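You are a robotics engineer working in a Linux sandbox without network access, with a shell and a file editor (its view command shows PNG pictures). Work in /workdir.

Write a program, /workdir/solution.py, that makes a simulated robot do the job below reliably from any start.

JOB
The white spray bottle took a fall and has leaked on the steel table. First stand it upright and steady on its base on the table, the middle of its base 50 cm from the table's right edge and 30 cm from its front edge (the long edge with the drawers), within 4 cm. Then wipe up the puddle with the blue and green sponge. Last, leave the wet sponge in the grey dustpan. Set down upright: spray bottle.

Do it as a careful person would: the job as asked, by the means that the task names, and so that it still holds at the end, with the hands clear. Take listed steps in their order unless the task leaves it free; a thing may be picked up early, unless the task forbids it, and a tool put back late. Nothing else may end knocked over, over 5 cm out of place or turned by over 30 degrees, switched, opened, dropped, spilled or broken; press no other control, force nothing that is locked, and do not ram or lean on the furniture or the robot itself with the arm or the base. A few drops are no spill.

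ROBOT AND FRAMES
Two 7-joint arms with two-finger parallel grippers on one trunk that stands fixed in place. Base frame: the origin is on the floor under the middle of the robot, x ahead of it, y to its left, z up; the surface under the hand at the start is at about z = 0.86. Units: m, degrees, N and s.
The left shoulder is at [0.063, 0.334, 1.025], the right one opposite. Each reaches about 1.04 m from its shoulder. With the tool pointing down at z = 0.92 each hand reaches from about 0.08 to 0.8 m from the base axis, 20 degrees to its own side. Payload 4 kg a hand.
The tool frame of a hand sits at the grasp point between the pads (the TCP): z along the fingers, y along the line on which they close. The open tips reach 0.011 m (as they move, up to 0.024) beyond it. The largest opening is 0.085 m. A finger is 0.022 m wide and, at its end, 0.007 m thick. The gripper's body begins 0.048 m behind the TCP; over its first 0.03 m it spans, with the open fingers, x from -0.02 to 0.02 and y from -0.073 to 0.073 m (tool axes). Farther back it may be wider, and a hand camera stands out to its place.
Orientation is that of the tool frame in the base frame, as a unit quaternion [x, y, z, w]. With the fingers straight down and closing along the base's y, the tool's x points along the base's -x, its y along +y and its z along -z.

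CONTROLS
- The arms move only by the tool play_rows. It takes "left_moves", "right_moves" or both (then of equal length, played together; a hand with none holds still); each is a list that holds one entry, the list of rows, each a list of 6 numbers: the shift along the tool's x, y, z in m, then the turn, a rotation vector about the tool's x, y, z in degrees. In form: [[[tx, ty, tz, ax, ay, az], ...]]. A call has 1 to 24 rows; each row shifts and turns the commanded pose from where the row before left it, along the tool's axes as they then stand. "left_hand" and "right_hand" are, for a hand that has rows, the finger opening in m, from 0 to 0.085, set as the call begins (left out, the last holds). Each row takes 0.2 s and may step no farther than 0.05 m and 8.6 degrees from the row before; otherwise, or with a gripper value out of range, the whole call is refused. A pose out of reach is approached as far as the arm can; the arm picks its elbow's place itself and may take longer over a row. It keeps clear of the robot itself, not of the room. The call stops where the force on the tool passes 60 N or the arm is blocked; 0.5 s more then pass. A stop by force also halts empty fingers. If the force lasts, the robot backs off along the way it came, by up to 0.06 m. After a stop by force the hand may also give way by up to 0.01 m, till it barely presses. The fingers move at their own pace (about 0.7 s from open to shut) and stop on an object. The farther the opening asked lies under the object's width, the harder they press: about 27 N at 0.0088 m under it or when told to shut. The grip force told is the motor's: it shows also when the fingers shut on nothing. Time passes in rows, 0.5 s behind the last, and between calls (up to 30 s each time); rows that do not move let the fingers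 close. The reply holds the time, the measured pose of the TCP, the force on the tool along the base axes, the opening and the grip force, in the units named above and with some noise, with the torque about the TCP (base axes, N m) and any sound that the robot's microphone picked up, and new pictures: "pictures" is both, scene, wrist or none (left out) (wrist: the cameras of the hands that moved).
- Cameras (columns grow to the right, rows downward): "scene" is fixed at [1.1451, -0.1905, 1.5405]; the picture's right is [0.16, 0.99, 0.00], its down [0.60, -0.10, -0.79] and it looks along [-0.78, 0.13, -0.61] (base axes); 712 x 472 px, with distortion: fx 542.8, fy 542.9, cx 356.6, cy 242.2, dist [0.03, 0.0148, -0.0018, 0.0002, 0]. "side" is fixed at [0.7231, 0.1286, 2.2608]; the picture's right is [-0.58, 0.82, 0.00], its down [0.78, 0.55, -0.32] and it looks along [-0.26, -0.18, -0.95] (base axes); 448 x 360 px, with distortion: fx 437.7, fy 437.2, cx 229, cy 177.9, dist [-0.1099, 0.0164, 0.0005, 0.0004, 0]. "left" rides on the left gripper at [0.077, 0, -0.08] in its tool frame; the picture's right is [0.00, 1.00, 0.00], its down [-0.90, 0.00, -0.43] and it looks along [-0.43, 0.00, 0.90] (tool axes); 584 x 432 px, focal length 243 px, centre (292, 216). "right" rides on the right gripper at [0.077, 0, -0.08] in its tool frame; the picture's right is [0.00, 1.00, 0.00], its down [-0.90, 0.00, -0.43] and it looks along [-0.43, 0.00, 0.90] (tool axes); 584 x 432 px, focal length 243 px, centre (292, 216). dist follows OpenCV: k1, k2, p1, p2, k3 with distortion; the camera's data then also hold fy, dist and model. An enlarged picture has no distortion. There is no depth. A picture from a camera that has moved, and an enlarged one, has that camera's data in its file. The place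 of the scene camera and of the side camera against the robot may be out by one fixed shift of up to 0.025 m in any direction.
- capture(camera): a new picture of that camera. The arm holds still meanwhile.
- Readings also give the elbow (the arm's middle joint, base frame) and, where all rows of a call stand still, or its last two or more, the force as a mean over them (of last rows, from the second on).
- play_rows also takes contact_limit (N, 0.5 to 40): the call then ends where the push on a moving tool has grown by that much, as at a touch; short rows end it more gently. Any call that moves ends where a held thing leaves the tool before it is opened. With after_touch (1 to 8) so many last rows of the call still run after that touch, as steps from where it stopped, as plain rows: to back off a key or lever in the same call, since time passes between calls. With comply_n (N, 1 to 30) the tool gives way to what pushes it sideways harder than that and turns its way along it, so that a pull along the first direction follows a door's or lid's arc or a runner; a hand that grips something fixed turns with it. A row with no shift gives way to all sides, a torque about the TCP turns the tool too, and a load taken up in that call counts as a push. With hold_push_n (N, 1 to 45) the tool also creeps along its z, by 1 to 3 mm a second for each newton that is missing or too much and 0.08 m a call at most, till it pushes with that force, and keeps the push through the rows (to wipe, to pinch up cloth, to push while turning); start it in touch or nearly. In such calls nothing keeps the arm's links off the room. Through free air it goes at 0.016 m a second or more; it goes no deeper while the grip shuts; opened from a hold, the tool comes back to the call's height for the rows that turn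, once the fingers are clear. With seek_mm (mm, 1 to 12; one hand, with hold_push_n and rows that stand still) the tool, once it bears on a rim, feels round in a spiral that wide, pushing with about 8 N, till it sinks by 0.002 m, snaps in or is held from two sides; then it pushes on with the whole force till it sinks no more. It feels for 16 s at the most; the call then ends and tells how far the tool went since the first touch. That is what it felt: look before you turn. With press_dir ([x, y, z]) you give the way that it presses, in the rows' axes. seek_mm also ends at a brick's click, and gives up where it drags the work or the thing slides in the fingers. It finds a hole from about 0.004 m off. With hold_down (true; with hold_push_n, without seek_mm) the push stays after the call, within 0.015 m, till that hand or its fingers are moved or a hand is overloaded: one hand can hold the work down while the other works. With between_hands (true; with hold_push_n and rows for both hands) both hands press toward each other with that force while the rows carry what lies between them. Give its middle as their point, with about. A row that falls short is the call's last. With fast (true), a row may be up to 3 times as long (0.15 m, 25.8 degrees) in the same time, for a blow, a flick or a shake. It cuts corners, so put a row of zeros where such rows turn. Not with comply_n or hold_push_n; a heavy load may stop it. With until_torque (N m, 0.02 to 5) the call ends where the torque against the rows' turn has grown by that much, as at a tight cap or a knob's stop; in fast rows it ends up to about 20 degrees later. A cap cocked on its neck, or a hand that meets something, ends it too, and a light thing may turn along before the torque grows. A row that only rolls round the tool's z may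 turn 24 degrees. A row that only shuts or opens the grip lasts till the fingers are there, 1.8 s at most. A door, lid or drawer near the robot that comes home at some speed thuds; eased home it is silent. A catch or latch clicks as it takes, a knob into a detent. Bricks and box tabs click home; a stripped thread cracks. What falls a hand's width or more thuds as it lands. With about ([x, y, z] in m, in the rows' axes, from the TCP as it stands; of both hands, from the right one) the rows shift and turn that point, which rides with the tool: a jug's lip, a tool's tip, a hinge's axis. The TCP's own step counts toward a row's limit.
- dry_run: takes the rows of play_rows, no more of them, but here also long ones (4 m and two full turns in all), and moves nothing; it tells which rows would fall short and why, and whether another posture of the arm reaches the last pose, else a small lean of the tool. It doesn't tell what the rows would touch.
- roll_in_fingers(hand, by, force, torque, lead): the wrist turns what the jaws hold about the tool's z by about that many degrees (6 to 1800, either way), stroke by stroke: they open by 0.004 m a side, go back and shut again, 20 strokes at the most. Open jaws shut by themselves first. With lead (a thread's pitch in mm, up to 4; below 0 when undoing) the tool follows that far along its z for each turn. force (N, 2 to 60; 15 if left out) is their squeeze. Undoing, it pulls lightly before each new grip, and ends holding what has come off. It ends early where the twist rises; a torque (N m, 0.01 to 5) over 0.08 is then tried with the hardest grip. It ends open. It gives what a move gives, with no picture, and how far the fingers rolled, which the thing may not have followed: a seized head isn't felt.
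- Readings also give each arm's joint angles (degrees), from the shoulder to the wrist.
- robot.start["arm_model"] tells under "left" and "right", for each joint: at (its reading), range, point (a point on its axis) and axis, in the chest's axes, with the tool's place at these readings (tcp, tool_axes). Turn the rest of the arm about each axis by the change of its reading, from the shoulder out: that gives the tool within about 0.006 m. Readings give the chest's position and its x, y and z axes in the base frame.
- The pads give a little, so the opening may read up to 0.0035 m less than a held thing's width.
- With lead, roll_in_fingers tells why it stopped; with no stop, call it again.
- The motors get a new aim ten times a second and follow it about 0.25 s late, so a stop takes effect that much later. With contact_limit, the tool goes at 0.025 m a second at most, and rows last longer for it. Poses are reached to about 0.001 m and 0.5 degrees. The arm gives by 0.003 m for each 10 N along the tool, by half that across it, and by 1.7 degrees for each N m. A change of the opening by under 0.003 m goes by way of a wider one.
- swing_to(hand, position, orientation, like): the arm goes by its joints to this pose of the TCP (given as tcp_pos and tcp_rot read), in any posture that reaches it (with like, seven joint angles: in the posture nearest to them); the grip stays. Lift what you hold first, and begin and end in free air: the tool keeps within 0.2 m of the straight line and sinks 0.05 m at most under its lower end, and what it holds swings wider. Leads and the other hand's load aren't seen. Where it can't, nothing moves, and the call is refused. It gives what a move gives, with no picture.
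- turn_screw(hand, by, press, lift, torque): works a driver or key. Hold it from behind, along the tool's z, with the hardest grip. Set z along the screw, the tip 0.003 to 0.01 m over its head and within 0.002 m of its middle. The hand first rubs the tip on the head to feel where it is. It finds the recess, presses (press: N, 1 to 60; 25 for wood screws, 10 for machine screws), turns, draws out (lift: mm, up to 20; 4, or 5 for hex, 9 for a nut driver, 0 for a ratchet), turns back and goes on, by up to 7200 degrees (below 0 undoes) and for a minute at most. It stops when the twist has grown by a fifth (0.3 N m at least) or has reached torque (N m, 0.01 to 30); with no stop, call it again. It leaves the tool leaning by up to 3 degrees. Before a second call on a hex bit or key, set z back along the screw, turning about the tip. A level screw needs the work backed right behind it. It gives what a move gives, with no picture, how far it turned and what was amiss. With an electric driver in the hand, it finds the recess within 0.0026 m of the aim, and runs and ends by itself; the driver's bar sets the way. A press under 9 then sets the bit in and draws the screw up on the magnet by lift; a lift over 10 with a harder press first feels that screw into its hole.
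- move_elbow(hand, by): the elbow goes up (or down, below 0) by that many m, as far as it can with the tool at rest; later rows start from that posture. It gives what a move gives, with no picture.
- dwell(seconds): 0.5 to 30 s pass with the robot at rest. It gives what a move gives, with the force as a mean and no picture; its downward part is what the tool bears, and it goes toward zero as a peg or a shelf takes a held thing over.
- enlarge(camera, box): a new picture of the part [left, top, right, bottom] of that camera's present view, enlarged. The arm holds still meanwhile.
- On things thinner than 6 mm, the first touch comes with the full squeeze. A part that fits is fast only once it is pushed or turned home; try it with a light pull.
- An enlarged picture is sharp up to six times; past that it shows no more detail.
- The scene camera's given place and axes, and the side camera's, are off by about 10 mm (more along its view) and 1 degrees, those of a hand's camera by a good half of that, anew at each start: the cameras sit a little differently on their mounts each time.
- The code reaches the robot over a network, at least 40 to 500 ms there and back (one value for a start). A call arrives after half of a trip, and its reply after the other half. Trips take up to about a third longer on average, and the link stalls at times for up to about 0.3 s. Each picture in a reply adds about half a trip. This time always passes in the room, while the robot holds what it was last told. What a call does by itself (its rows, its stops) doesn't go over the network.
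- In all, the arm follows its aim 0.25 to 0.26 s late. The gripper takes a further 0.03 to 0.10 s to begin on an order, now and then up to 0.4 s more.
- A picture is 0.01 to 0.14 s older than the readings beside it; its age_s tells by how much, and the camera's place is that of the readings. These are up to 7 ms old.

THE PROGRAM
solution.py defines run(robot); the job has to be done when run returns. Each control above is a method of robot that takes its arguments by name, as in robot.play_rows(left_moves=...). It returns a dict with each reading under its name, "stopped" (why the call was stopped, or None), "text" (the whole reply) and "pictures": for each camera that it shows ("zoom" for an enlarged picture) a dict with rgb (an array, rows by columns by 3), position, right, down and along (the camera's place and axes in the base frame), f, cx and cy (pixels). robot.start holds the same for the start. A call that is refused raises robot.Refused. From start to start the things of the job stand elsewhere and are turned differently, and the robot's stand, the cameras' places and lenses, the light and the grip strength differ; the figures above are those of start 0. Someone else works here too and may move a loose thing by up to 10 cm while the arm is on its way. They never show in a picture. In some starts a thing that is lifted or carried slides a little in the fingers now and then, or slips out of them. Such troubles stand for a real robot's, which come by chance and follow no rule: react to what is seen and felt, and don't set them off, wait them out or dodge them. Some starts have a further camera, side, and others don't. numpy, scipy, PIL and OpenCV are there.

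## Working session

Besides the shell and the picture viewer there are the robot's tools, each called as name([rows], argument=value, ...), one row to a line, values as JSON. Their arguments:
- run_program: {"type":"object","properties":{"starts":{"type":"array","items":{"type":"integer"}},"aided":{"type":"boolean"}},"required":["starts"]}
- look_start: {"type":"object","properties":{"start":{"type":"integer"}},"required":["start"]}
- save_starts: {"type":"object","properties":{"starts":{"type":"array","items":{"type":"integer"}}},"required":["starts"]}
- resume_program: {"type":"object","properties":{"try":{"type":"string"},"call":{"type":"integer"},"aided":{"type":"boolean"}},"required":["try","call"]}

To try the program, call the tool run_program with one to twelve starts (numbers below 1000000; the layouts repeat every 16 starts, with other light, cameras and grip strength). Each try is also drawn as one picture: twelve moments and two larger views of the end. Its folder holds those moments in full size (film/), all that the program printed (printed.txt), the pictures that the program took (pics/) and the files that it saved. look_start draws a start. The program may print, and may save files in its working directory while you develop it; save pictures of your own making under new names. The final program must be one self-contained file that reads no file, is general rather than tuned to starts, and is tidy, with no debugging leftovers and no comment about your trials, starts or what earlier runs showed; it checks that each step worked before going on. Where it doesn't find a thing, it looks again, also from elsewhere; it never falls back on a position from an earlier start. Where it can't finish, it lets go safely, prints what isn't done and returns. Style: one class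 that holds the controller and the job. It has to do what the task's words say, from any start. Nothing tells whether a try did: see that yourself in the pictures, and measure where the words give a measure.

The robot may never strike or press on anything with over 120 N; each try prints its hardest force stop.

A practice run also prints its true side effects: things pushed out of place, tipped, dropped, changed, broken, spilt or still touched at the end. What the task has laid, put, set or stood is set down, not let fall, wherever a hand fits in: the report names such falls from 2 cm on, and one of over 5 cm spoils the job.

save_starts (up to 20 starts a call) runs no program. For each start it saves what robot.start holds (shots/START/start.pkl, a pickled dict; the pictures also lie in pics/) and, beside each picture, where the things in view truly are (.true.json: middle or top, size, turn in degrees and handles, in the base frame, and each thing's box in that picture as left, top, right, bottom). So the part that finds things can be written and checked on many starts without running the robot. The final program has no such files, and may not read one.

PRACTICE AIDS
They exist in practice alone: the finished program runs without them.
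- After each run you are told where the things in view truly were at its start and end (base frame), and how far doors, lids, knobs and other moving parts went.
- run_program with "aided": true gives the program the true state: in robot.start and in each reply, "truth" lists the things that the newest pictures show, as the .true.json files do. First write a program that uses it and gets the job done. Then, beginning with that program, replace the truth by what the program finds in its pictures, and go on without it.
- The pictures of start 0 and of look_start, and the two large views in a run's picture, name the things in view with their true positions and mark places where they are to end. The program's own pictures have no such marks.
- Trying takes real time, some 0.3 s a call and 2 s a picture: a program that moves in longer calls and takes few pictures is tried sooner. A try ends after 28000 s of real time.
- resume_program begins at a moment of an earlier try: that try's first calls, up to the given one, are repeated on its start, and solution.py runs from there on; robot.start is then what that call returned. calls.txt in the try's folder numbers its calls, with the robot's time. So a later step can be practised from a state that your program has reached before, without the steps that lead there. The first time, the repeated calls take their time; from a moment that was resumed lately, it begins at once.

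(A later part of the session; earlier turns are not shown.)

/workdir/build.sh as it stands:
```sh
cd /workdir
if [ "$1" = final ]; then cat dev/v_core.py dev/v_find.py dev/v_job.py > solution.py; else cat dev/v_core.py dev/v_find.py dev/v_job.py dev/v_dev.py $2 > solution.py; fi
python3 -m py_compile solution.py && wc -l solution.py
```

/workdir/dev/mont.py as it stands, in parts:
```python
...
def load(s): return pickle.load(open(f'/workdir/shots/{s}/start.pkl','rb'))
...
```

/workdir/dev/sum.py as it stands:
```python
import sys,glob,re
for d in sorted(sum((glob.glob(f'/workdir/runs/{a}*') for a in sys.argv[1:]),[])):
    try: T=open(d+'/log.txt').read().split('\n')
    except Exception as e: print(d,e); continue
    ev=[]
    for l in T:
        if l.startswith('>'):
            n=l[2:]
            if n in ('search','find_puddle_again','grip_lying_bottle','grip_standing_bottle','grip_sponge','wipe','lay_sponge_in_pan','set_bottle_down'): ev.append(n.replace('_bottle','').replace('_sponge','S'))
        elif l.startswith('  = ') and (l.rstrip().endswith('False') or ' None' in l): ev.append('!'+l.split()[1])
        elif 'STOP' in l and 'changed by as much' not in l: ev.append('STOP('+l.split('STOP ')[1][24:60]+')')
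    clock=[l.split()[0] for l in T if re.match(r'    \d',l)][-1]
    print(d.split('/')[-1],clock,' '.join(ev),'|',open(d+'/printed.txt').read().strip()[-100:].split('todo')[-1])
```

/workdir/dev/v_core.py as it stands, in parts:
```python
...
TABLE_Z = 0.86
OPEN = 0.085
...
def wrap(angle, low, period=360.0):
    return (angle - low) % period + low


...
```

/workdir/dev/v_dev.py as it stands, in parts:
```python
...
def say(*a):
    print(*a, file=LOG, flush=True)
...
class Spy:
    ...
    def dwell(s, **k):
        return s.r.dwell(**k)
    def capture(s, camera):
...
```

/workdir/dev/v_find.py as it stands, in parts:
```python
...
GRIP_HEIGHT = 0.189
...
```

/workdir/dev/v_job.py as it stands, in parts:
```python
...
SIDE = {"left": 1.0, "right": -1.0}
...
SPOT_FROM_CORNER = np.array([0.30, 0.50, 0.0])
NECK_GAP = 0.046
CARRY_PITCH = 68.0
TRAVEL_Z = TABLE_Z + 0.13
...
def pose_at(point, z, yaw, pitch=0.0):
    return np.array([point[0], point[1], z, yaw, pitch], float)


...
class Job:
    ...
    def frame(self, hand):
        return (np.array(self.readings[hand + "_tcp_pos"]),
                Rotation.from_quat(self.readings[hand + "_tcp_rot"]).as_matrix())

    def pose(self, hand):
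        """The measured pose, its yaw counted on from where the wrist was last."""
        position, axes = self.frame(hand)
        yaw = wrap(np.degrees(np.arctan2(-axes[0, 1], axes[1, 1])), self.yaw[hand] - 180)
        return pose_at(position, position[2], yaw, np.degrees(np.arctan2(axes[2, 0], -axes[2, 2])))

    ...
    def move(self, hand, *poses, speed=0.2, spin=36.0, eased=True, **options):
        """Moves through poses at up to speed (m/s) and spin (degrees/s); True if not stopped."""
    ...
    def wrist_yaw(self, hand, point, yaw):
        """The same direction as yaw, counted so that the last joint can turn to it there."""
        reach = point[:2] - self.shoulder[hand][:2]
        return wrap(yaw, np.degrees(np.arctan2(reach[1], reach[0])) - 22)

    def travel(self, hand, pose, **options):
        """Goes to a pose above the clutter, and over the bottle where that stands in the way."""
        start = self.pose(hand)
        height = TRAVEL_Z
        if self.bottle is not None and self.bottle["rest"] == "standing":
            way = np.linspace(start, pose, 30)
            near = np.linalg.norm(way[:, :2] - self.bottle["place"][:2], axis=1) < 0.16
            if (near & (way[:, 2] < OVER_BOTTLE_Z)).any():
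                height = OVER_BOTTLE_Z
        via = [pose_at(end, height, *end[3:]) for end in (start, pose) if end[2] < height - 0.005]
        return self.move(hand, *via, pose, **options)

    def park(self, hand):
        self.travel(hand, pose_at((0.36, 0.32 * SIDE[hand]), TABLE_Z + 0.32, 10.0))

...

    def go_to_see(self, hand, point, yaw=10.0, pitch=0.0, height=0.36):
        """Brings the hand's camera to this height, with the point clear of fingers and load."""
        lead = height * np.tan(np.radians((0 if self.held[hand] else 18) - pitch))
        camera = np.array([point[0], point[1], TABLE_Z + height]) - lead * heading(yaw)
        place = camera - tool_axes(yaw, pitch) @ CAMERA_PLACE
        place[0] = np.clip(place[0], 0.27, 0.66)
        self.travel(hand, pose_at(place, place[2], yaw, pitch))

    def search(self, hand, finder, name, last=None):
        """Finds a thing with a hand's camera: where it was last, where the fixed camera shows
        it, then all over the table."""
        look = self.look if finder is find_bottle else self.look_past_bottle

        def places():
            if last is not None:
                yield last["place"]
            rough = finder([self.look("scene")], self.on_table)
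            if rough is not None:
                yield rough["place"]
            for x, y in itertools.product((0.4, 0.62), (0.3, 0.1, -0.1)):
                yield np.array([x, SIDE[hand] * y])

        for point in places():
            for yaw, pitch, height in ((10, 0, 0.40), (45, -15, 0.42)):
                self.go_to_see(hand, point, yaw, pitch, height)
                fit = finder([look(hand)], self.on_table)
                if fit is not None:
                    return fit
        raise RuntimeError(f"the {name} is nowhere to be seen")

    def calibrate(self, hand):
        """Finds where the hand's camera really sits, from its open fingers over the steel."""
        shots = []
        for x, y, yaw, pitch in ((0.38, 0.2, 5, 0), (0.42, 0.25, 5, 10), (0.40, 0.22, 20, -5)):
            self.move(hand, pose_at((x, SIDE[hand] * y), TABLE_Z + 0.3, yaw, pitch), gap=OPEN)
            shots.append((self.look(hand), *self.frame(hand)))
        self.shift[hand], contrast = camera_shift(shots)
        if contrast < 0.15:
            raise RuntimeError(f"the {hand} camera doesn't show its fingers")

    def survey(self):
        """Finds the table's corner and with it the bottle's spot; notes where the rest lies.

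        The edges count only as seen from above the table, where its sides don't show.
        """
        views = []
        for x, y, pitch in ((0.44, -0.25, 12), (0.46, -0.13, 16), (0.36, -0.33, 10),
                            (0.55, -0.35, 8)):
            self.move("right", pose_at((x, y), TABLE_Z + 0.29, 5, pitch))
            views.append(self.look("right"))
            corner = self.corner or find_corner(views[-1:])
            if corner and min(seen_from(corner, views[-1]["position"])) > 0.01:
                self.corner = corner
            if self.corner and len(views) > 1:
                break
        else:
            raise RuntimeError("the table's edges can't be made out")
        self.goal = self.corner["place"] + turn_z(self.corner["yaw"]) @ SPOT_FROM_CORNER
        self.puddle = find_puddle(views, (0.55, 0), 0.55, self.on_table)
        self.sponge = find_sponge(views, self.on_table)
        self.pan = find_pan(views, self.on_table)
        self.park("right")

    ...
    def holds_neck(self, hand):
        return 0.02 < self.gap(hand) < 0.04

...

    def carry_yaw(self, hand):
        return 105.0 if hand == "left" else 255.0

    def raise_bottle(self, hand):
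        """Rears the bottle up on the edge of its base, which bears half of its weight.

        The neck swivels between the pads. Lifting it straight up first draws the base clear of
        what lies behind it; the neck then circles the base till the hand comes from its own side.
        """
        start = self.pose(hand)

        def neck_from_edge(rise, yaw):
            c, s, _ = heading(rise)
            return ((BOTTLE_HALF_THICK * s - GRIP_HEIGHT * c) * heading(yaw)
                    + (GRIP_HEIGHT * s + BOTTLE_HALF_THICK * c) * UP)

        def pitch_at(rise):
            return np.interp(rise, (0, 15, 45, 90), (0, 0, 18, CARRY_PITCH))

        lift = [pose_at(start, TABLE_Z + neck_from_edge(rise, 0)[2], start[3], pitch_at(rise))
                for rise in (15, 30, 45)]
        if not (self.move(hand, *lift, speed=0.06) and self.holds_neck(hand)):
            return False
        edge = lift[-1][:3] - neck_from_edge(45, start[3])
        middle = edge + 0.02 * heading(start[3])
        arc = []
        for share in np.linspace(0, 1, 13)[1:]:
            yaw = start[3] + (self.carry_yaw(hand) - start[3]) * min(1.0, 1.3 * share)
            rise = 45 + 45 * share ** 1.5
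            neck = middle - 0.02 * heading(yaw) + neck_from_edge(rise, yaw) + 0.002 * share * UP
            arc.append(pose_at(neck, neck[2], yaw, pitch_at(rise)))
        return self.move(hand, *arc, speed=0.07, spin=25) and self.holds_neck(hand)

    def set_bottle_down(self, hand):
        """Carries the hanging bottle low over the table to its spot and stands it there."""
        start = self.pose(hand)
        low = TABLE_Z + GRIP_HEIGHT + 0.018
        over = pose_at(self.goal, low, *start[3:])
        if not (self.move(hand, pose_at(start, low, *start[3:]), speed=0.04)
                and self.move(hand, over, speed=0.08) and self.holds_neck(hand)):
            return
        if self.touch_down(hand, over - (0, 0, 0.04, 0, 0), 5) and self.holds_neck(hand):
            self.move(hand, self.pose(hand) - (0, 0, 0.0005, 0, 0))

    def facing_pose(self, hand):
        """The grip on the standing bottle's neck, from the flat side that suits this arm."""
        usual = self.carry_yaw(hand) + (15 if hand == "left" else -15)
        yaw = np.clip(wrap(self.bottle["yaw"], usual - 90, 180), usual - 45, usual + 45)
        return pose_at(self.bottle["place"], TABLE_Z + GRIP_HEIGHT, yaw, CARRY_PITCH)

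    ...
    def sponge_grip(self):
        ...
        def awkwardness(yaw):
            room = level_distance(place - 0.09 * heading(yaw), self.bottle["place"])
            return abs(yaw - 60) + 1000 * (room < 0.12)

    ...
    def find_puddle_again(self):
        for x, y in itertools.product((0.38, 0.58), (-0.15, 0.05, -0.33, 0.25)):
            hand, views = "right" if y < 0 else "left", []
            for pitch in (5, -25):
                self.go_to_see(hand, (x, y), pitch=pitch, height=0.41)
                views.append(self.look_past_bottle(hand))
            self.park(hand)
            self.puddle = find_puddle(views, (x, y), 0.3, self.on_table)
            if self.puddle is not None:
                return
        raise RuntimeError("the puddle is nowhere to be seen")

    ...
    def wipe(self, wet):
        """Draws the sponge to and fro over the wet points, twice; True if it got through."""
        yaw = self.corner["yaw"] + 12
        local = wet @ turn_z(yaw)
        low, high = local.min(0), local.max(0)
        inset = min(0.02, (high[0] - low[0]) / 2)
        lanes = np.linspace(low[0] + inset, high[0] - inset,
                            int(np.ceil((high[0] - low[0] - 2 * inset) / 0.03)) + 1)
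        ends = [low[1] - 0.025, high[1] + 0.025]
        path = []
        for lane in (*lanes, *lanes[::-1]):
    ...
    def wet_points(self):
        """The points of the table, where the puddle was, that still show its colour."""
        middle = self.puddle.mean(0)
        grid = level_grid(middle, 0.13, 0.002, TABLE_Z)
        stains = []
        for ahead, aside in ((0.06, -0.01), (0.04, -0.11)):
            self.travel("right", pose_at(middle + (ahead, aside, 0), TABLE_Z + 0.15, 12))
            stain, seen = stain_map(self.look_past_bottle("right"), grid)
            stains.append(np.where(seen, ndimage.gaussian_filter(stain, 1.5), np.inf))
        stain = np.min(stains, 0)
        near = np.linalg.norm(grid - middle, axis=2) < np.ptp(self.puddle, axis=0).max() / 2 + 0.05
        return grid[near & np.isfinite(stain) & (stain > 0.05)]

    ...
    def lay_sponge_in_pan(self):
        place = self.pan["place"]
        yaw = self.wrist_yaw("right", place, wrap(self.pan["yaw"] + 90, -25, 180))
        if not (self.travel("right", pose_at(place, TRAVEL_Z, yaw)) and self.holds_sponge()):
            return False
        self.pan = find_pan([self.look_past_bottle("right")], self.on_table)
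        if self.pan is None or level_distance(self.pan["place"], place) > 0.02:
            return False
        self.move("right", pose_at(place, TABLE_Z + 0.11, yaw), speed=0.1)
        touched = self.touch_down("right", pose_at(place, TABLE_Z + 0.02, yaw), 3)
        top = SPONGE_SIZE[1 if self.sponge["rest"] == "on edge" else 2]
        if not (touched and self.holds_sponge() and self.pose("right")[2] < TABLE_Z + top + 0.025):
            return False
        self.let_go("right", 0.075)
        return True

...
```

```bash
cd /workdir; python3 dev/sum.py 008; cat > dev/lg.sh <<'EOF'
# lg.sh run from-pattern nlines
f=$(ls -d /workdir/runs/$1*/log.txt | head -1)
n=$(grep -n -m1 -- "$2" $f | cut -d: -f1)
tail -n +$n $f | head -${3:-40} | sed -e 's/ dustpan:.*//' -e 's/spray bottle/B/' -e 's/ yNone tNone//' -e 's/STOP stopped in row/STOP/' -e 's/ hand): the force on the tool changed by as much.*/ touch/' | cut -c1-${4:-190}
EOF
sh dev/lg.sh 008_start5 "> take_sponge" 30;  sh dev/lg.sh 008_start6 "> take_sponge" 22
```

```text
008_start1 146.9 grip_lying set_down gripS wipe layS_in_pan search |  []
008_start2 154.8 grip_lying set_down gripS wipe layS_in_pan search |  []
008_start3 174.4 grip_lying set_down STOP(hand): the held thing left the tool;) grip_lying set_down gripS wipe layS_in_pan search |  []
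008_start4 150.8 grip_lying set_down gripS wipe layS_in_pan search |  []
008_start5 154.5 !find_pan grip_lying set_down gripS gripS gripS gripS gripS gripS |  ['wipe up the puddle', 'leave the sponge in the dustpan']
008_start6 111.9 grip_lying set_down gripS gripS gripS gripS gripS gripS |  ['wipe up the puddle', 'leave the sponge in the dustpan']
> take_sponge
    shot 14 right B:[0.562, -0.013, 0.995] y13.0 t0 sponge:[0.442, -0.273, 0.876]
  = find_sponge <flat [ 0.441 -0.274] 127.5 sc 1763.81 {2: 0.89, 3: 0.57, 6: -0.01}> 0.02s
> grip_sponge
    89.4 r n13 [ 0.402 -0.296  1.086] y69 p0 F[-0.6, -0.5, 0.0] T[0.01, -0.04, 0.01] g0.085/0.0 j[-38, 58, -124, 93, 52, 116, 175]  
    90.8 r n13 [ 0.401 -0.295  1.083] y70 p-0 F[-0.7, 0.4, -0.5] T[0.03, 0.02, 0.01] g0.085/0.0 j[-38, 59, -125, 93, 52, 117, 175]  
    shot 15 right B:[0.562, -0.013, 0.995] y13.0 t0 sponge:[0.442, -0.273, 0.876]
  = find_sponge <flat [ 0.442 -0.275] 126.8 sc 3520.74 {2: 0.94, 3: 0.83, 6: -0.05}> 0.02s
    93.1 r n13 [ 0.4   -0.294  1.079] y71 p-0 F[-0.8, 0.2, 0.1] T[0.0, 0.03, -0.01] g0.085/0.1 j[-37, 59, -125, 94, 52, 117, 175]  
    shot 16 right B:[0.562, -0.013, 0.995] y13.0 t0 sponge:[0.442, -0.273, 0.876]
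  = find_sponge <flat [ 0.442 -0.275] 127.5 sc 3602.10 {2: 0.96, 3: 0.74, 6: -0.05}> 0.03s
    95.9 r n17 [ 0.4   -0.292  1.069] y73 p-1 F[-0.6, 0.9, -0.6] T[0.03, 0.0, -0.03] g0.085/0.0 j[-37, 61, -126, 96, 53, 117, 175]  
    97.5 r n17 [ 0.402 -0.29   1.057] y75 p-1 F[0.3, 0.4, 0.3] T[-0.01, -0.01, 0.01] g0.085/0.0 j[-36, 63, -126, 98, 55, 117, 175]  
    98.7 r n17 [ 0.403 -0.288  1.049] y76 p-0 F[0.1, -0.2, -0.1] T[0.05, 0.01, 0.01] g0.085/0.1 j[-35, 64, -126, 99, 55, 117, 175]  
    100.2 r n4 [ 0.401 -0.287  1.055] y76 p-0 F[0.3, -0.2, -0.2] T[0.03, 0.0, -0.04] g0.085/0.1 j[-35, 64, -126, 98, 55, 117, 175]  
    shot 17 right B:[0.562, -0.013, 0.995] y13.0 t0 sponge:[0.442, -0.273, 0.876]
  = find_sponge <flat [ 0.442 -0.275] 127.5 sc 4321.90 {2: 0.96, 3: 0.76, 6: -0.06}> 0.03s
> grip_sponge
    102.7 r n12 [ 0.4   -0.285  1.052] y76 p-1 F[-0.5, -0.5, -0.2] T[-0.04, 0.01, 0.0] g0.085/0.1 j[-35, 64, -126, 98, 55, 116, 175]  
    shot 18 right B:[0.562, -0.013, 0.995] y13.0 t0 sponge:[0.442, -0.273, 0.876]
  = find_sponge <flat [ 0.442 -0.275] 126.0 sc 4451.32 {2: 0.97, 3: 0.72, 6: -0.06}> 0.02s
    104.8 r n12 [ 0.399 -0.283  1.048] y77 p-1 F[-0.3, -0.2, 0.1] T[0.0, 0.04, 0.01] g0.085/0.1 j[-34, 65, -126, 99, 55, 117, 175]  
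    shot 19 right B:[0.562, -0.013, 0.995] y13.0 t0 sponge:[0.442, -0.273, 0.876]
  = find_sponge <flat [ 0.442 -0.275] 127.5 sc 4594.53 {2: 0.96, 3: 0.81, 6: -0.07}> 0.03s
    107.1 r n22 [ 0.398 -0.282  1.044] y78 p-1 F[-0.2, 0.1, -0.1] T[-0.01, 0.03, -0.01] g0.085/0.1 j[-34, 65, -127, 100, 55, 116, 175]  
    108.3 r n22 [ 0.399 -0.281  1.039] y79 p-1 F[-1.4, 0.3, 0.1] T[-0.02, -0.03, 0.0] g0.085/0.1 j[-34, 66, -127, 100, 56, 117, 175]  
    109.8 r n4 [ 0.397 -0.281  1.045] y79 p-1 F[0.4, 0.5, 0.5] T[0.0, -0.02, 0.0] g0.085/0.0 j[-34, 66, -127, 100, 55, 117, 175]  
    shot 20 right B:[0.562, -0.013, 0.995] y13.0 t0 sponge:[0.442, -0.273, 0.876]
  = find_sponge <flat [ 0.442 -0.275] 126.4 sc 4799.40 {2: 0.97, 3: 0.65, 6: -0.06}> 0.03s
> grip_sponge
> take_sponge
    shot 14 right B:[0.56, 0.003, 0.995] y13.0 t0 sponge:[0.431, -0.297, 0.876]
  = find_sponge <flat [ 0.431 -0.297] 140.0 sc 1844.65 {2: 0.93, 3: 0.16, 6: -0.01}> 0.02s
> grip_sponge
    70.2 r n15 [ 0.391 -0.309  1.096] y68 p-0 F[-0.2, -0.8, -0.7] T[0.0, 0.0, 0.01] g0.086/0.2 j[134, -57, 51, 96, 48, 117, 175]  
    71.0 r n15 [ 0.39  -0.308  1.095] y69 p-0 F[-0.6, 0.6, 0.5] T[-0.01, 0.0, 0.01] g0.086/0.1 j[134, -57, 51, 96, 48, 117, 175]  
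    shot 15 right B:[0.56, 0.003, 0.995] y13.0 t0 sponge:[0.431, -0.297, 0.876]
  = find_sponge <flat [ 0.431 -0.298] 140.0 sc 3515.75 {2: 0.97, 3: 0.62, 6: -0.06}> 0.03s
    72.2 r n16 [ 0.391 -0.307  1.091] y69 p-0 F[0.5, 0.5, 0.2] T[0.03, 0.03, -0.01] g0.086/0.0 j[135, -58, 51, 96, 48, 117, 175]  
    shot 16 right B:[0.56, 0.003, 0.995] y13.0 t0 sponge:[0.431, -0.297, 0.876]
  = find_sponge <flat [ 0.431 -0.298] 140.0 sc 3622.83 {2: 0.97, 3: 0.69, 6: -0.07}> 0.03s
    73.4 r n18 [ 0.39  -0.305  1.087] y70 p-1 F[0.6, -0.7, 0.1] T[0.0, 0.01, 0.02] g0.086/0.0 j[135, -59, 51, 97, 49, 117, 175]  
    74.5 r n18 [ 0.392 -0.303  1.073] y72 p-1 F[-0.3, 0.5, -0.5] T[-0.01, -0.01, 0.01] g0.086/0.0 j[136, -61, 50, 99, 50, 117, 175]  
    75.6 r n18 [ 0.393 -0.302  1.06 ] y74 p-0 F[1.5, -0.3, -1.3] T[0.01, 0.0, 0.04] g0.086/0.1 j[137, -63, 50, 101, 51, 117, 175]  
    76.6 r n4 [ 0.392 -0.302  1.064] y74 p-1 F[0.0, 0.7, 0.1] T[0.04, 0.05, 0.05] g0.086/0.1 j[137, -62, 50, 101, 51, 117, 175]  
    shot 17 right B:[0.56, 0.003, 0.995] y13.0 t0 sponge:[0.431, -0.297, 0.876]
  = find_sponge <flat [ 0.431 -0.299] 139.6 sc 4459.03 {2: 0.97, 3: 0.75, 6: -0.07}> 0.02s
> grip_sponge
    77.8 r n15 [ 0.391 -0.301  1.062] y74 p-1 F[0.4, 0.8, -0.8] T[0.03, -0.03, 0.0] g0.086/0.3 j[137, -63, 50, 101, 51, 117, 175]  
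    shot 18 right B:[0.56, 0.003, 0.995] y13.0 t0 sponge:[0.431, -0.297, 0.876]
  = find_sponge <flat [ 0.431 -0.299] 139.6 sc 4513.31 {2: 0.98, 3: 0.73, 6: -0.07}> 0.03s
    79.0 r n15 [ 0.39 -0.3   1.06] y75 p-1 F[-1.3, 0.1, 0.5] T[0.01, 0.03, -0.04] g0.086/0.0 j[137, -63, 50, 101, 51, 117, 175]  
```

```bash
cd /workdir; sh dev/lg.sh 008_start3 "> raise_bottle" 48 230; sh dev/lg.sh 008_start2 "> raise_bottle" 16 ; sh dev/lg.sh 008_start5 "> raise_bottle" 16
```

```text
> raise_bottle
    37.3 l n17 [0.285 0.258 1.013] y15 p18 F[0.2, 0.2, -3.5] T[0.0, 0.04, -0.02] g0.030/20.9 j[18, 5, 11, 110, -7, 81, 160]  
    41.6 l n18 [0.381 0.206 1.038] y69 p34 F[-0.5, 0.5, -2.9] T[0.05, 0.31, 0.09] g0.030/20.8 j[12, 14, 22, 102, -33, 85, 131]  
    45.8 l n18 [0.412 0.301 1.052] y105 p68 F[-0.4, -0.6, -7.1] T[0.03, 0.0, -0.01] g0.030/21.0 j[-18, 25, 31, 117, -59, 100, 152]  
  = raise_bottle True 
> set_bottle_down
    47.3 l n4 [0.413 0.3   1.067] y105 p68 F[0.3, -0.8, -7.2] T[0.05, 0.01, 0.04] g0.030/20.8 j[-17, 23, 31, 116, -59, 101, 149]  
    49.8 l n13 [0.444 0.221 1.068] y105 p68 F[0.2, 1.0, -0.6] T[-0.03, 0.01, -0.02] g0.000/17.4 j[-7, 21, 26, 119, -68, 91, 143] STOP 10 (left hand): the held thing left the tool; the commanded pose is now the measured one 
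> let_go
    51.4 l n3 [0.444 0.222 1.067] y105 p68 F[0.5, 0.0, 0.0] T[0.01, -0.03, 0.0] g0.046/0.1 j[-7, 21, 27, 119, -68, 91, 143]  
    54.7 l n13 [0.412 0.338 1.068] y105 p68 F[-0.3, 0.6, -0.1] T[-0.04, 0.0, -0.01] g0.046/0.1 j[-25, 25, 27, 111, -56, 103, 149]  
    shot 12 left B:[0.497, 0.122, 0.887] y13.0 t91 sponge:[0.327, -0.207, 0.876]
  = find_bottle <lying [0.513 0.069] 104.2 sc 157.07 {1: -0.01, 2: 0.12, 4: 0.61, 6: -0.04}> 0.19s
> grip_lying_bottle
    59.0 l n16 [0.514 0.069 0.988] y104 p0 F[-0.5, 0.1, -0.3] T[0.02, -0.02, 0.04] g0.086/0.1 j[42, 32, 22, 74, -12, 75, 55]  
    shot 13 left B:[0.497, 0.122, 0.887] y13.0 t91 sponge:[0.327, -0.207, 0.876]
  = find_bottle <lying [0.511 0.07 ] 103.2 sc 2903.51 {1: -0.0, 2: 0.73, 4: 0.68, 6: -0.01}> 0.30s
    61.3 l n5 [0.51  0.069 0.944] y103 p-0 F[-0.9, 0.2, 0.8] T[0.0, -0.02, 0.03] g0.046/0.1 j[43, 34, 22, 80, -13, 68, 57]  
> bottle_has_stayed
    shot 14 left B:[0.497, 0.122, 0.887] y13.0 t91 sponge:[0.327, -0.207, 0.876]
  = bottle_has_stayed True 
    65.4 l n16 [0.51  0.07  0.888] y103 p-0 F[-0.9, 0.4, 0.5] T[0.02, -0.06, 0.02] g0.046/0.1 j[42, 37, 21, 85, -14, 60, 58]  
> bottle_has_stayed
    shot 15 left B:[0.497, 0.122, 0.887] y13.0 t91 sponge:[0.327, -0.207, 0.876]
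  = bottle_has_stayed True 
    67.2 l n3 [0.511 0.07  0.888] y103 p-0 F[0.4, -0.3, 2.6] T[0.1, 0.02, 0.04] g0.031/20.7 j[42, 37, 21, 84, -14, 60, 58]  
  = grip_lying_bottle True 
> raise_bottle
    71.3 l n17 [0.512 0.071 1.014] y103 p18 F[-1.3, 0.9, -4.4] T[-0.06, -0.01, -0.04] g0.030/20.6 j[32, 23, 17, 86, -25, 63, 69]  
    75.5 l n18 [0.477 0.208 1.05 ] y105 p68 F[1.0, 0.6, -3.3] T[-0.02, -0.15, 0.01] g0.030/20.7 j[-12, 24, 16, 116, -71, 85, 142]  
  = raise_bottle True 
> set_bottle_down
    77.2 l n5 [0.477 0.208 1.066] y105 p68 F[0.0, 0.1, -7.8] T[-0.01, 0.0, -0.02] g0.030/20.8 j[-12, 23, 16, 115, -70, 86, 139]  
    81.1 l n16 [0.506 0.051 1.067] y105 p68 F[0.5, -0.4, -7.8] T[0.03, 0.0, 0.02] g0.030/21.1 j[5, 22, 7, 115, -86, 66, 134]  
    83.2 l n11 [0.506 0.05  1.05 ] y105 p68 F[-0.2, -1.1, -5.2] T[-0.08, -0.01, 0.0] g0.030/20.1 j[6, 24, 8, 117, -88, 67, 137] STOP 7 (left touch
    84.2 l n2 [0.506 0.05  1.05 ] y105 p68 F[-0.6, 0.2, -4.9] T[-0.01, 0.07, 0.04] g0.030/20.5 j[6, 24, 8, 116, -88, 67, 136]  
> let_go
    86.1 l n3 [0.506 0.05  1.049] y105 p68 F[-0.1, 0.0, -0.2] T[0.01, -0.02, 0.0] g0.046/0.0 j[6, 24, 8, 116, -88, 67, 137]  
    89.4 l n13 [0.475 0.166 1.05 ] y105 p68 F[0.1, -0.1, -0.9] T[-0.02, 0.03, 0.04] g0.046/0.1 j[-7, 23, 14, 119, -75, 80, 142]  
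    shot 16 left B:[0.505, 0.043, 0.995] y17.0 t0 sponge:[0.327, -0.207, 0.876]
  = find_bottle <standing [0.506 0.043] 104.1 sc 3277.89 {1: -0.01, 2: 0.71, 4: 0.43, 6: -0.01}> 0.20s
> face_bottle
    91.3 l n4 [0.464 0.208 1.049] y104 p68 F[0.4, -0.9, 0.3] T[0.01, 0.0, 0.01] g0.085/0.1 j[-12, 24, 16, 117, -70, 85, 143]  
    shot 17 left B:[0.505, 0.043, 0.995] y17.0 t0 sponge:[0.327, -0.207, 0.876]
  = find_bottle <standing [0.506 0.044] 103.0 sc 2648.19 {1: -0.0, 2: 0.74, 4: 0.45, 6: -0.01}> 0.17s
  = face_bottle True 
> leave_bottle
    94.0 l n8 [0.447 0.277 1.162] y104 p35 F[0.2, 0.2, -0.9] T[0.02, -0.03, -0.04] g0.085/0.0 j[-3, 6, 18, 88, -36, 90, 99]  
> raise_bottle
    40.2 l n17 [0.366 0.185 1.013] y14 p18 F[-0.2, 0.1, -5.4] T[-0.07, 0.24, 0.0] g0.030/36.2 j[21, 17, 5, 94, -10, 83, 152]  
    44.6 l n18 [0.464 0.132 1.038] y69 p34 F[-0.8, 0.8, -7.6] T[-0.37, 0.15, -0.02] g0.030/36.1 j[12, 24, 11, 87, -36, 83, 119]  
    49.0 l n18 [0.494 0.225 1.052] y105 p68 F[-0.2, 0.6, -5.2] T[0.07, -0.07, 0.04] g0.030/35.7 j[-13, 26, 16, 111, -70, 87, 140]  
  = raise_bottle True 
> set_bottle_down
    50.6 l n4 [0.495 0.226 1.066] y105 p68 F[-0.5, 0.6, -7.8] T[0.07, -0.02, 0.0] g0.030/35.4 j[-14, 25, 16, 110, -70, 87, 138]  
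    55.2 l n19 [0.559 0.05  1.067] y105 p68 F[-0.1, 0.1, -7.1] T[0.05, 0.01, 0.02] g0.030/36.0 j[6, 27, 8, 105, -85, 67, 129]  
    57.3 l n11 [0.56  0.051 1.052] y105 p68 F[-0.8, -0.6, -3.7] T[-0.02, -0.04, -0.03] g0.030/35.4 j[5, 29, 7, 106, -86, 67, 131] STOP 7 (left touch
    58.5 l n2 [0.559 0.051 1.052] y105 p68 F[-1.0, 0.6, -4.9] T[0.01, 0.1, 0.02] g0.030/35.8 j[5, 29, 7, 106, -86, 67, 131]  
> let_go
    60.0 l n3 [0.56  0.051 1.051] y105 p68 F[-0.7, -0.6, 0.6] T[0.0, 0.03, 0.02] g0.046/0.0 j[5, 29, 7, 106, -86, 67, 132]  
    63.4 l n13 [0.528 0.167 1.052] y105 p68 F[0.0, 0.9, 0.0] T[-0.01, 0.01, 0.02] g0.046/0.1 j[-7, 27, 12, 109, -76, 80, 136]  
    shot 12 left B:[0.556, 0.034, 0.995] y12.0 t0 sponge:[0.407, -0.257, 0.876]
  = find_bottle <standing [0.558 0.033] 100.5 sc 2300.08 {1: -0.0, 2: 0.68, 4: 0.13, 6: -0.0}> 0.23s
> face_bottle
> raise_bottle
    48.0 l n17 [0.367 0.139 1.013] y15 p18 F[0.4, -0.9, -3.8] T[-0.1, -0.04, -0.03] g0.030/24.7 j[15, 19, -9, 91, -7, 82, 142]  
    52.6 l n18 [0.463 0.088 1.037] y69 p34 F[-3.2, -0.9, 2.3] T[0.15, 0.35, 0.17] g0.030/24.8 j[9, 25, -1, 85, -33, 78, 109]  
    57.2 l n18 [0.494 0.183 1.052] y105 p68 F[0.5, 0.7, -1.4] T[0.04, -0.14, 0.0] g0.030/24.6 j[-17, 25, 3, 114, -72, 78, 139]  
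  = raise_bottle True 
> set_bottle_down
    59.0 l n4 [0.494 0.184 1.066] y105 p68 F[0.9, 0.6, -7.6] T[0.0, 0.0, 0.02] g0.030/25.3 j[-17, 23, 3, 113, -71, 79, 136]  
    64.0 l n20 [ 0.562 -0.002  1.067] y105 p69 F[0.7, 0.1, -8.3] T[0.08, -0.01, -0.04] g0.030/24.7 j[2, 29, -6, 104, -86, 57, 127]  
    66.4 l n11 [ 0.562 -0.002  1.052] y105 p69 F[0.0, -0.6, -5.2] T[0.0, -0.05, 0.0] g0.030/24.9 j[2, 30, -6, 105, -87, 56, 131] STOP 7 (left touch
    67.8 l n2 [0.562 0.    1.052] y105 p69 F[1.0, -0.9, -6.9] T[-0.03, -0.03, 0.02] g0.030/25.1 j[2, 30, -6, 105, -87, 57, 130]  
> let_go
    69.6 l n3 [0.563 0.    1.052] y105 p68 F[-0.2, -0.4, 0.1] T[0.02, 0.0, -0.02] g0.046/0.1 j[2, 30, -6, 105, -87, 56, 131]  
    73.3 l n13 [0.531 0.115 1.052] y105 p68 F[0.0, 0.7, -0.1] T[-0.01, 0.0, -0.01] g0.046/0.0 j[-10, 27, -1, 110, -78, 69, 134]  
    shot 12 left B:[0.562, -0.013, 0.995] y13.0 t0 sponge:[0.442, -0.273, 0.876]
  = find_bottle <standing [ 0.567 -0.014] 102.6 sc 3010.69 {1: -0.0, 2: 0.82, 4: 0.53, 6: -0.02}> 0.13s
> face_bottle
```

View /workdir/runs/008_start3/film.png

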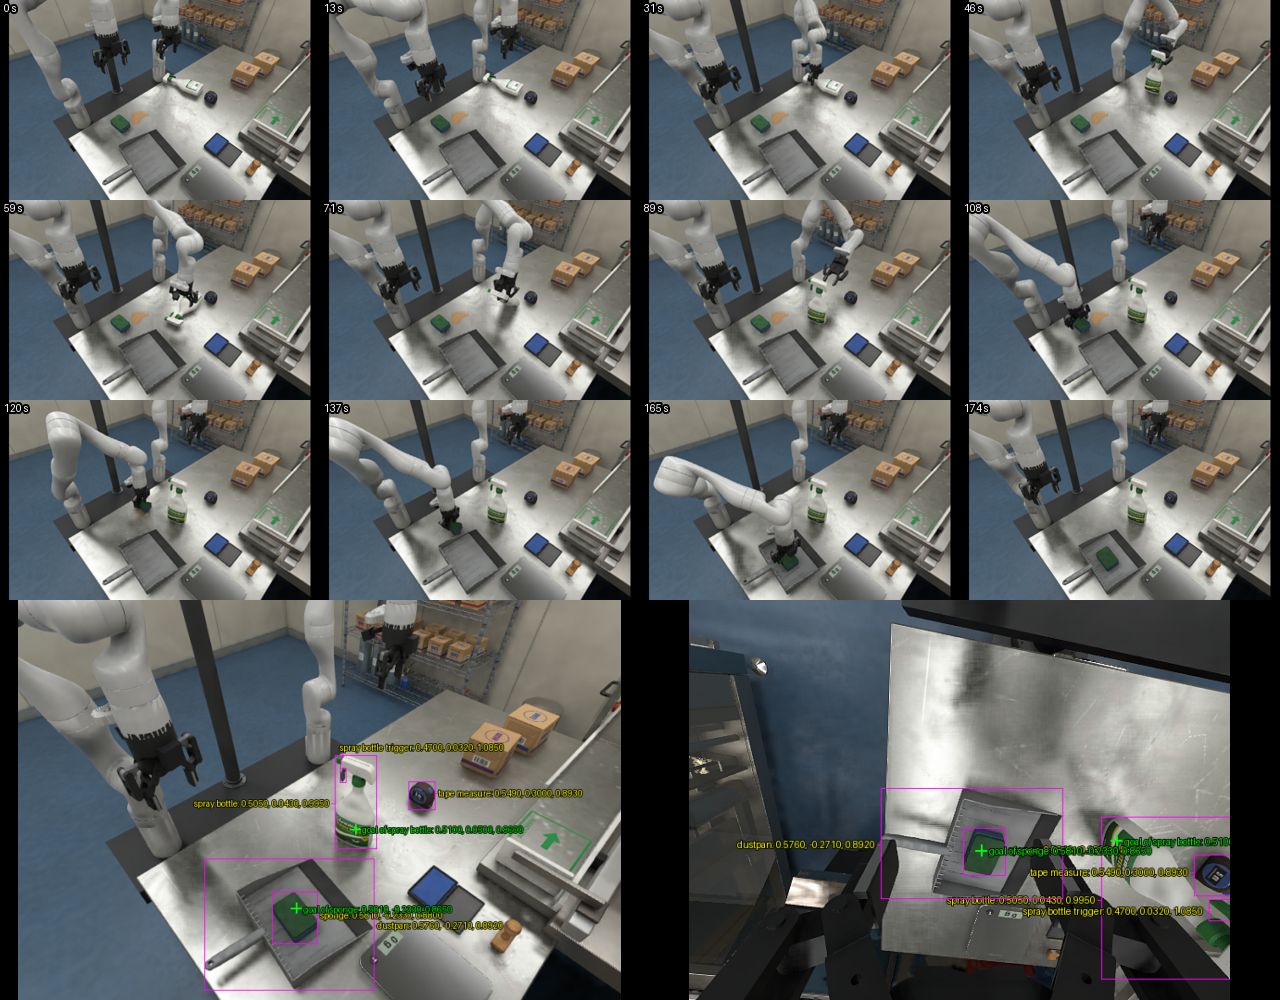

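```bash
cd /workdir; python3 - <<'EOF'
s=open('dev/v_job.py').read()
def R(a,b,n=1):
    global s
    assert s.count(a)>=1,a
    s=s.replace(a,b)
R('''        return wrap(yaw, np.degrees(np.arctan2(reach[1], reach[0])) - 22)''',
'''        side = SIDE[hand]
        return side * wrap(side * yaw, side * np.degrees(np.arctan2(reach[1], reach[0])) - 22)''')
R('''TABLE_Z + 0.32, 10.0))''','''TABLE_Z + 0.32, 15 * SIDE[hand]))''')
R('''    def go_to_see(self, hand, point, yaw=10.0, pitch=0.0, height=0.36):
        """Brings the hand's camera to this height, with the point clear of fingers and load."""
''','''    def go_to_see(self, hand, point, turn=10.0, pitch=0.0, height=0.4):
        """Brings the hand's camera to this height, with the point clear of fingers and load."""
        yaw = SIDE[hand] * turn
''')
R('''            for yaw, pitch, height in ((10, 0, 0.40), (45, -15, 0.42)):
                self.go_to_see(hand, point, yaw, pitch, height)''','''            for turn, pitch in ((10, 0), (55, -15)):
                self.go_to_see(hand, point, turn, pitch)''')
R('''        for x, y, yaw, pitch in ((0.38, 0.2, 5, 0), (0.42, 0.25, 5, 10), (0.40, 0.22, 20, -5)):
            self.move(hand, pose_at((x, SIDE[hand] * y), TABLE_Z + 0.3, yaw, pitch), gap=OPEN)''',
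'''        side = SIDE[hand]
        for x, y, turn, pitch in ((0.38, 0.2, 5, 0), (0.42, 0.25, 10, 10), (0.40, 0.24, 25, -5)):
            self.move(hand, pose_at((x, side * y), TABLE_Z + 0.3, side * turn, pitch), gap=OPEN)''')
R('TABLE_Z + 0.29, 5, pitch))','TABLE_Z + 0.29, -8, pitch))')
R('''    def carry_yaw(self, hand):
        return 105.0 if hand == "left" else 255.0

''','')
R('(self.carry_yaw(hand) - start[3])','(SIDE[hand] * CARRY_TURN - start[3])')
R('usual = self.carry_yaw(hand) + (15 if hand == "left" else -15)','usual = SIDE[hand] * (CARRY_TURN + 15)')
R('CARRY_PITCH = 68.0','CARRY_TURN, CARRY_PITCH = 105.0, 68.0')
R('abs(yaw - 60)','abs(yaw + 60)')
R('yaw = self.corner["yaw"] + 12','yaw = self.corner["yaw"]')
R('TABLE_Z + 0.15, 12))','TABLE_Z + 0.15, 0))')
R('wrap(self.pan["yaw"] + 90, -25, 180)','wrap(self.pan["yaw"] + 90, -165, 180) - 10')
R(', pitch=pitch, height=0.41)',', pitch=pitch)')
R('''        start = self.pose(hand)
        low = TABLE_Z + GRIP_HEIGHT + 0.018
        over = pose_at(self.goal, low, *start[3:])
        if not (self.move(hand, pose_at(start, low, *start[3:]), speed=0.04)
                and self.move(hand, over, speed=0.08) and self.holds_neck(hand)):
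            return
''','''        start = self.pose(hand)
        start[2] = TABLE_Z + GRIP_HEIGHT + 0.012
        if not (self.move(hand, start, speed=0.04) and self.holds_neck(hand)):
            return
        start[4] -= self.lean(hand)
        over = pose_at(self.goal, *start[2:])
        if not (self.move(hand, start, spin=10) and self.lean(hand) < 99 and self.move(hand, over, speed=0.05)
                and self.holds_neck(hand)):
            return
''')
R('''    def set_bottle_down(self, hand):''','''    def lean(self, hand):
        """By how many degrees the hanging bottle's base points away from the hand, as felt."""
        self.readings.update(self.robot.dwell(seconds=1.5))
        torque = np.dot(self.readings[hand + "_wrist_torque"], self.frame(hand)[1][:, 1])
        return np.clip(-np.degrees(torque / BOTTLE_SWING_TORQUE), -6, 6)

    def set_bottle_down(self, hand):''')
R('NECK_GAP = 0.046','NECK_GAP = 0.046\nBOTTLE_SWING_TORQUE = 0.85')
open('dev/v_job.py','w').write(s)
d=open('dev/v_dev.py').read()
d=d.replace('''        return s.r.dwell(**k)''','''        r = s.r.dwell(**k); say("    dwell", r["left_wrist_force"], r["left_wrist_torque"], r["right_wrist_force"], r["right_wrist_torque"]); return r''')
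open('dev/v_dev.py','w').write(d)
EOF
sh build.sh
```

```text
1156 solution.py
```

run_program(starts=[3,5,6,7,8,9], aided=true)

```text
start 3: the program ran to its end; ended at 156 s after 80 calls; force stops 0; side effects: none; picture: runs/009_start3/film.png
truly, at the start (base frame, m): spray bottle middle [0.337, 0.274, 0.887], turned -75.0 degrees; buffer table top [0.6, 0.26, 0.86], turned -90.0 degrees; sponge middle [0.327, -0.207, 0.876]; dustpan top [0.581, -0.233, 0.865], turned 83.0 degrees; spray bottle trigger middle [0.241, 0.286, 0.885], turned to -0.0 degrees (shut 0.0, open 20.0); tape measure middle [0.549, 0.3, 0.893], turned 1.0 degrees; dustpan middle [0.576, -0.271, 0.892], turned 83.0 degrees
truly, at the end (base frame, m): spray bottle middle [0.505, 0.047, 0.995], turned 17.0 degrees; buffer table top [0.6, 0.26, 0.86], turned -90.0 degrees; sponge middle [0.579, -0.232, 0.88]; dustpan top [0.581, -0.233, 0.865], turned 83.0 degrees; spray bottle trigger middle [0.47, 0.036, 1.085], turned to -0.0 degrees (shut 0.0, open 20.0); tape measure middle [0.549, 0.3, 0.893], turned 1.0 degrees; dustpan middle [0.576, -0.271, 0.892], turned 83.0 degrees
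truly, parts that move: spray bottle trigger turns from 0 (shut) to 20 (open) degrees: -0 at the start, -0 to -0 on the way, -0 at the end; supply drawer slides from 0 (shut) to 360 (open) mm: 0 at the start, 0 to 0 on the way, 0 at the end; kitchen scale tare button slides from 0 (shut) to 2 (open) mm: -0 at the start, -0 to -0 on the way, -0 at the end; tool drawer slides from 0 (shut) to 360 (open) mm: 0 at the start, 0 to 0 on the way, 0 at the end
goal [0.506 0.054 0.86 ] bottle <standing [0.505 0.047] 103.2 sc 2467.11 {1: -0.0, todo []

start 5: the program ran to its end; ended at 201 s after 85 calls; force stops 0; side effects: none; picture: runs/009_start5/film.png
truly, at the start (base frame, m): spray bottle middle [0.42, 0.156, 0.888], turned -75.0 degrees; buffer table top [0.65, 0.21, 0.86], turned -90.0 degrees; sponge middle [0.442, -0.273, 0.876]; dustpan top [0.68, -0.346, 0.865], turned -90.0 degrees; spray bottle trigger middle [0.323, 0.169, 0.888], turned to -0.0 degrees (shut 0.0, open 20.0); tape measure middle [0.631, 0.184, 0.893], turned 1.0 degrees; dustpan middle [0.68, -0.308, 0.892], turned -90.0 degrees
truly, at the end (base frame, m): spray bottle middle [0.557, 0.007, 0.995], turned 19.0 degrees; buffer table top [0.65, 0.21, 0.86], turned -90.0 degrees; sponge middle [0.682, -0.345, 0.88]; dustpan top [0.68, -0.346, 0.865], turned -90.0 degrees; spray bottle trigger middle [0.522, -0.005, 1.085], turned to -0.0 degrees (shut 0.0, open 20.0); tape measure middle [0.631, 0.184, 0.893], turned 1.0 degrees; dustpan middle [0.68, -0.308, 0.892], turned -90.0 degrees
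truly, parts that move: spray bottle trigger turns from 0 (shut) to 20 (open) degrees: -0 at the start, -0 to -0 on the way, -0 at the end; supply drawer slides from 0 (shut) to 360 (open) mm: 0 at the start, 0 to 0 on the way, 0 at the end; kitchen scale tare button slides from 0 (shut) to 2 (open) mm: -0 at the start, -0 to -0 on the way, -0 at the end; feed pusher slides from 0 (shut) to 1280 (open) mm: 0 at the start, 0 to 0 on the way, 0 at the end
goal [0.562 0.    0.86 ] bottle <standing [0.562 0.005] 107.8 sc 2509.55 {1: -0.0, todo []

start 6: the program ran to its end; ended at 151 s after 80 calls; force stops 0; side effects: none; picture: runs/009_start6/film.png
truly, at the start (base frame, m): spray bottle middle [0.391, 0.221, 0.888], turned -75.0 degrees; buffer table top [0.65, 0.21, 0.86], turned -90.0 degrees; sponge middle [0.431, -0.297, 0.876]; dustpan top [0.65, -0.28, 0.865], turned -90.0 degrees; spray bottle trigger middle [0.294, 0.233, 0.888], turned to -0.0 degrees (shut 0.0, open 20.0); dustpan middle [0.65, -0.242, 0.892], turned -90.0 degrees; tape measure middle [0.601, 0.25, 0.893], turned 1.0 degrees; supply drawer middle [0.425, -0.14, 0.743], slid to 0.0 (shut 0.0, open 0.36)
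truly, at the end (base frame, m): spray bottle middle [0.557, 0.004, 0.995], turned 13.0 degrees; buffer table top [0.65, 0.21, 0.86], turned -90.0 degrees; sponge middle [0.652, -0.281, 0.88]; dustpan top [0.65, -0.28, 0.865], turned -90.0 degrees; spray bottle trigger middle [0.521, -0.004, 1.085], turned to -0.0 degrees (shut 0.0, open 20.0); tape measure middle [0.601, 0.25, 0.893], turned 1.0 degrees; dustpan middle [0.65, -0.242, 0.892], turned -90.0 degrees
truly, parts that move: spray bottle trigger turns from 0 (shut) to 20 (open) degrees: -0 at the start, -0 to -0 on the way, -0 at the end; supply drawer slides from 0 (shut) to 360 (open) mm: 0 at the start, 0 to 0 on the way, 0 at the end; tool drawer slides from 0 (shut) to 360 (open) mm: 0 at the start, 0 to 0 on the way, 0 at the end; kitchen scale tare button slides from 0 (shut) to 2 (open) mm: -0 at the start, -0 to -0 on the way, -0 at the end; feed pusher slides from 0 (shut) to 1280 (open) mm: 0 at the start, 0 to 0 on the way, 0 at the end
goal [0.562 0.003 0.86 ] bottle <standing [0.559 0.005] 97.5 sc 2243.53 {1: -0.0,  todo []

start 7: the program ran to its end; ended at 152 s after 80 calls; force stops 0; side effects: none; picture: runs/009_start7/film.png
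truly, at the start (base frame, m): spray bottle middle [0.42, 0.209, 0.888], turned -75.0 degrees; buffer table top [0.65, 0.26, 0.86], turned -90.0 degrees; sponge middle [0.474, -0.313, 0.876]; dustpan top [0.68, -0.293, 0.865], turned -90.0 degrees; spray bottle trigger middle [0.323, 0.222, 0.888], turned to -0.0 degrees (shut 0.0, open 20.0); tape measure middle [0.631, 0.237, 0.893], turned 1.0 degrees
truly, at the end (base frame, m): spray bottle middle [0.556, 0.049, 0.995], turned 13.0 degrees; buffer table top [0.65, 0.26, 0.86], turned -90.0 degrees; sponge middle [0.677, -0.288, 0.88]; dustpan top [0.68, -0.293, 0.865], turned -90.0 degrees; spray bottle trigger middle [0.52, 0.041, 1.085], turned to -0.0 degrees (shut 0.0, open 20.0); tape measure middle [0.631, 0.237, 0.893], turned 1.0 degrees; dustpan middle [0.68, -0.255, 0.892], turned -90.0 degrees
truly, parts that move: spray bottle trigger turns from 0 (shut) to 20 (open) degrees: -0 at the start, -0 to -0 on the way, -0 at the end; supply drawer slides from 0 (shut) to 360 (open) mm: 0 at the start, 0 to 0 on the way, 0 at the end; feed pusher slides from 0 (shut) to 1280 (open) mm: 0 at the start, 0 to 0 on the way, 0 at the end; kitchen scale tare button slides from 0 (shut) to 2 (open) mm: -0 at the start, -0 to -0 on the way, -0 at the end
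goal [0.56  0.056 0.86 ] bottle <standing [0.559 0.046] 104.5 sc 2290.46 {1: -0.0, todo []

start 8: the program ran to its end; ended at 205 s after 100 calls; force stops 0; side effects: none; picture: runs/009_start8/film.png
truly, at the start (base frame, m): spray bottle middle [0.42, 0.211, 0.888], turned -75.0 degrees; buffer table top [0.65, 0.26, 0.86], turned -90.0 degrees; sponge middle [0.369, -0.244, 0.876]; dustpan top [0.64, -0.335, 0.865], turned -94.0 degrees; spray bottle trigger middle [0.323, 0.224, 0.888], turned to -0.0 degrees (shut 0.0, open 20.0); tape measure middle [0.631, 0.239, 0.893], turned 1.0 degrees
truly, at the end (base frame, m): spray bottle middle [0.563, 0.048, 0.995], turned 8.0 degrees; sponge middle [0.641, -0.334, 0.88]; dustpan top [0.64, -0.335, 0.865], turned -94.0 degrees; spray bottle trigger middle [0.527, 0.043, 1.085], turned to -0.0 degrees (shut 0.0, open 20.0); tape measure middle [0.631, 0.239, 0.893], turned 1.0 degrees; dustpan middle [0.643, -0.297, 0.892], turned -94.0 degrees
truly, parts that move: spray bottle trigger turns from 0 (shut) to 20 (open) degrees: -0 at the start, -0 to -0 on the way, -0 at the end; supply drawer slides from 0 (shut) to 360 (open) mm: 0 at the start, 0 to 0 on the way, 0 at the end; feed pusher slides from 0 (shut) to 1280 (open) mm: 0 at the start, 0 to 0 on the way, 0 at the end; kitchen scale tare button slides from 0 (shut) to 2 (open) mm: -0 at the start, -0 to -0 on the way, -0 at the end
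goal [0.564 0.051 0.86 ] bottle <standing [0.563 0.045] 98.0 sc 2492.95 {1: -0.0,  todo []

start 9: the program ran to its end; ended at 152 s after 80 calls; force stops 0; side effects: none; picture: runs/009_start9/film.png
truly, at the start (base frame, m): spray bottle middle [0.39, 0.347, 0.887], turned -93.0 degrees; buffer table top [0.7, 0.31, 0.86], turned -90.0 degrees; sponge middle [0.39, -0.189, 0.876]; dustpan top [0.669, -0.18, 0.865], turned -90.0 degrees; spray bottle trigger middle [0.302, 0.388, 0.885], turned to -0.0 degrees (shut 0.0, open 20.0); dustpan middle [0.669, -0.142, 0.892], turned -90.0 degrees; tape measure middle [0.62, 0.35, 0.893], turned 1.0 degrees
truly, at the end (base frame, m): spray bottle middle [0.608, 0.093, 0.995], turned 17.0 degrees; buffer table top [0.7, 0.31, 0.86], turned -90.0 degrees; sponge middle [0.665, -0.182, 0.88]; dustpan top [0.669, -0.18, 0.865], turned -90.0 degrees; spray bottle trigger middle [0.573, 0.082, 1.085], turned to -0.0 degrees (shut 0.0, open 20.0); tape measure middle [0.62, 0.35, 0.893], turned 1.0 degrees
truly, parts that move: spray bottle trigger turns from 0 (shut) to 20 (open) degrees: -0 at the start, -0 to -0 on the way, -0 at the end; supply drawer slides from 0 (shut) to 360 (open) mm: 0 at the start, 0 to 0 on the way, 0 at the end; tool drawer slides from 0 (shut) to 360 (open) mm: 0 at the start, 0 to 0 on the way, 0 at the end; kitchen scale tare button slides from 0 (shut) to 2 (open) mm: -0 at the start, -0 to -0 on the way, -0 at the end; feed pusher slides from 0 (shut) to 1280 (open) mm: 0 at the start, 0 to 0 on the way, 0 at the end
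goal [0.607 0.103 0.86 ] bottle <standing [0.612 0.093] 109.8 sc 2494.39 {1: -0.01 todo []
```

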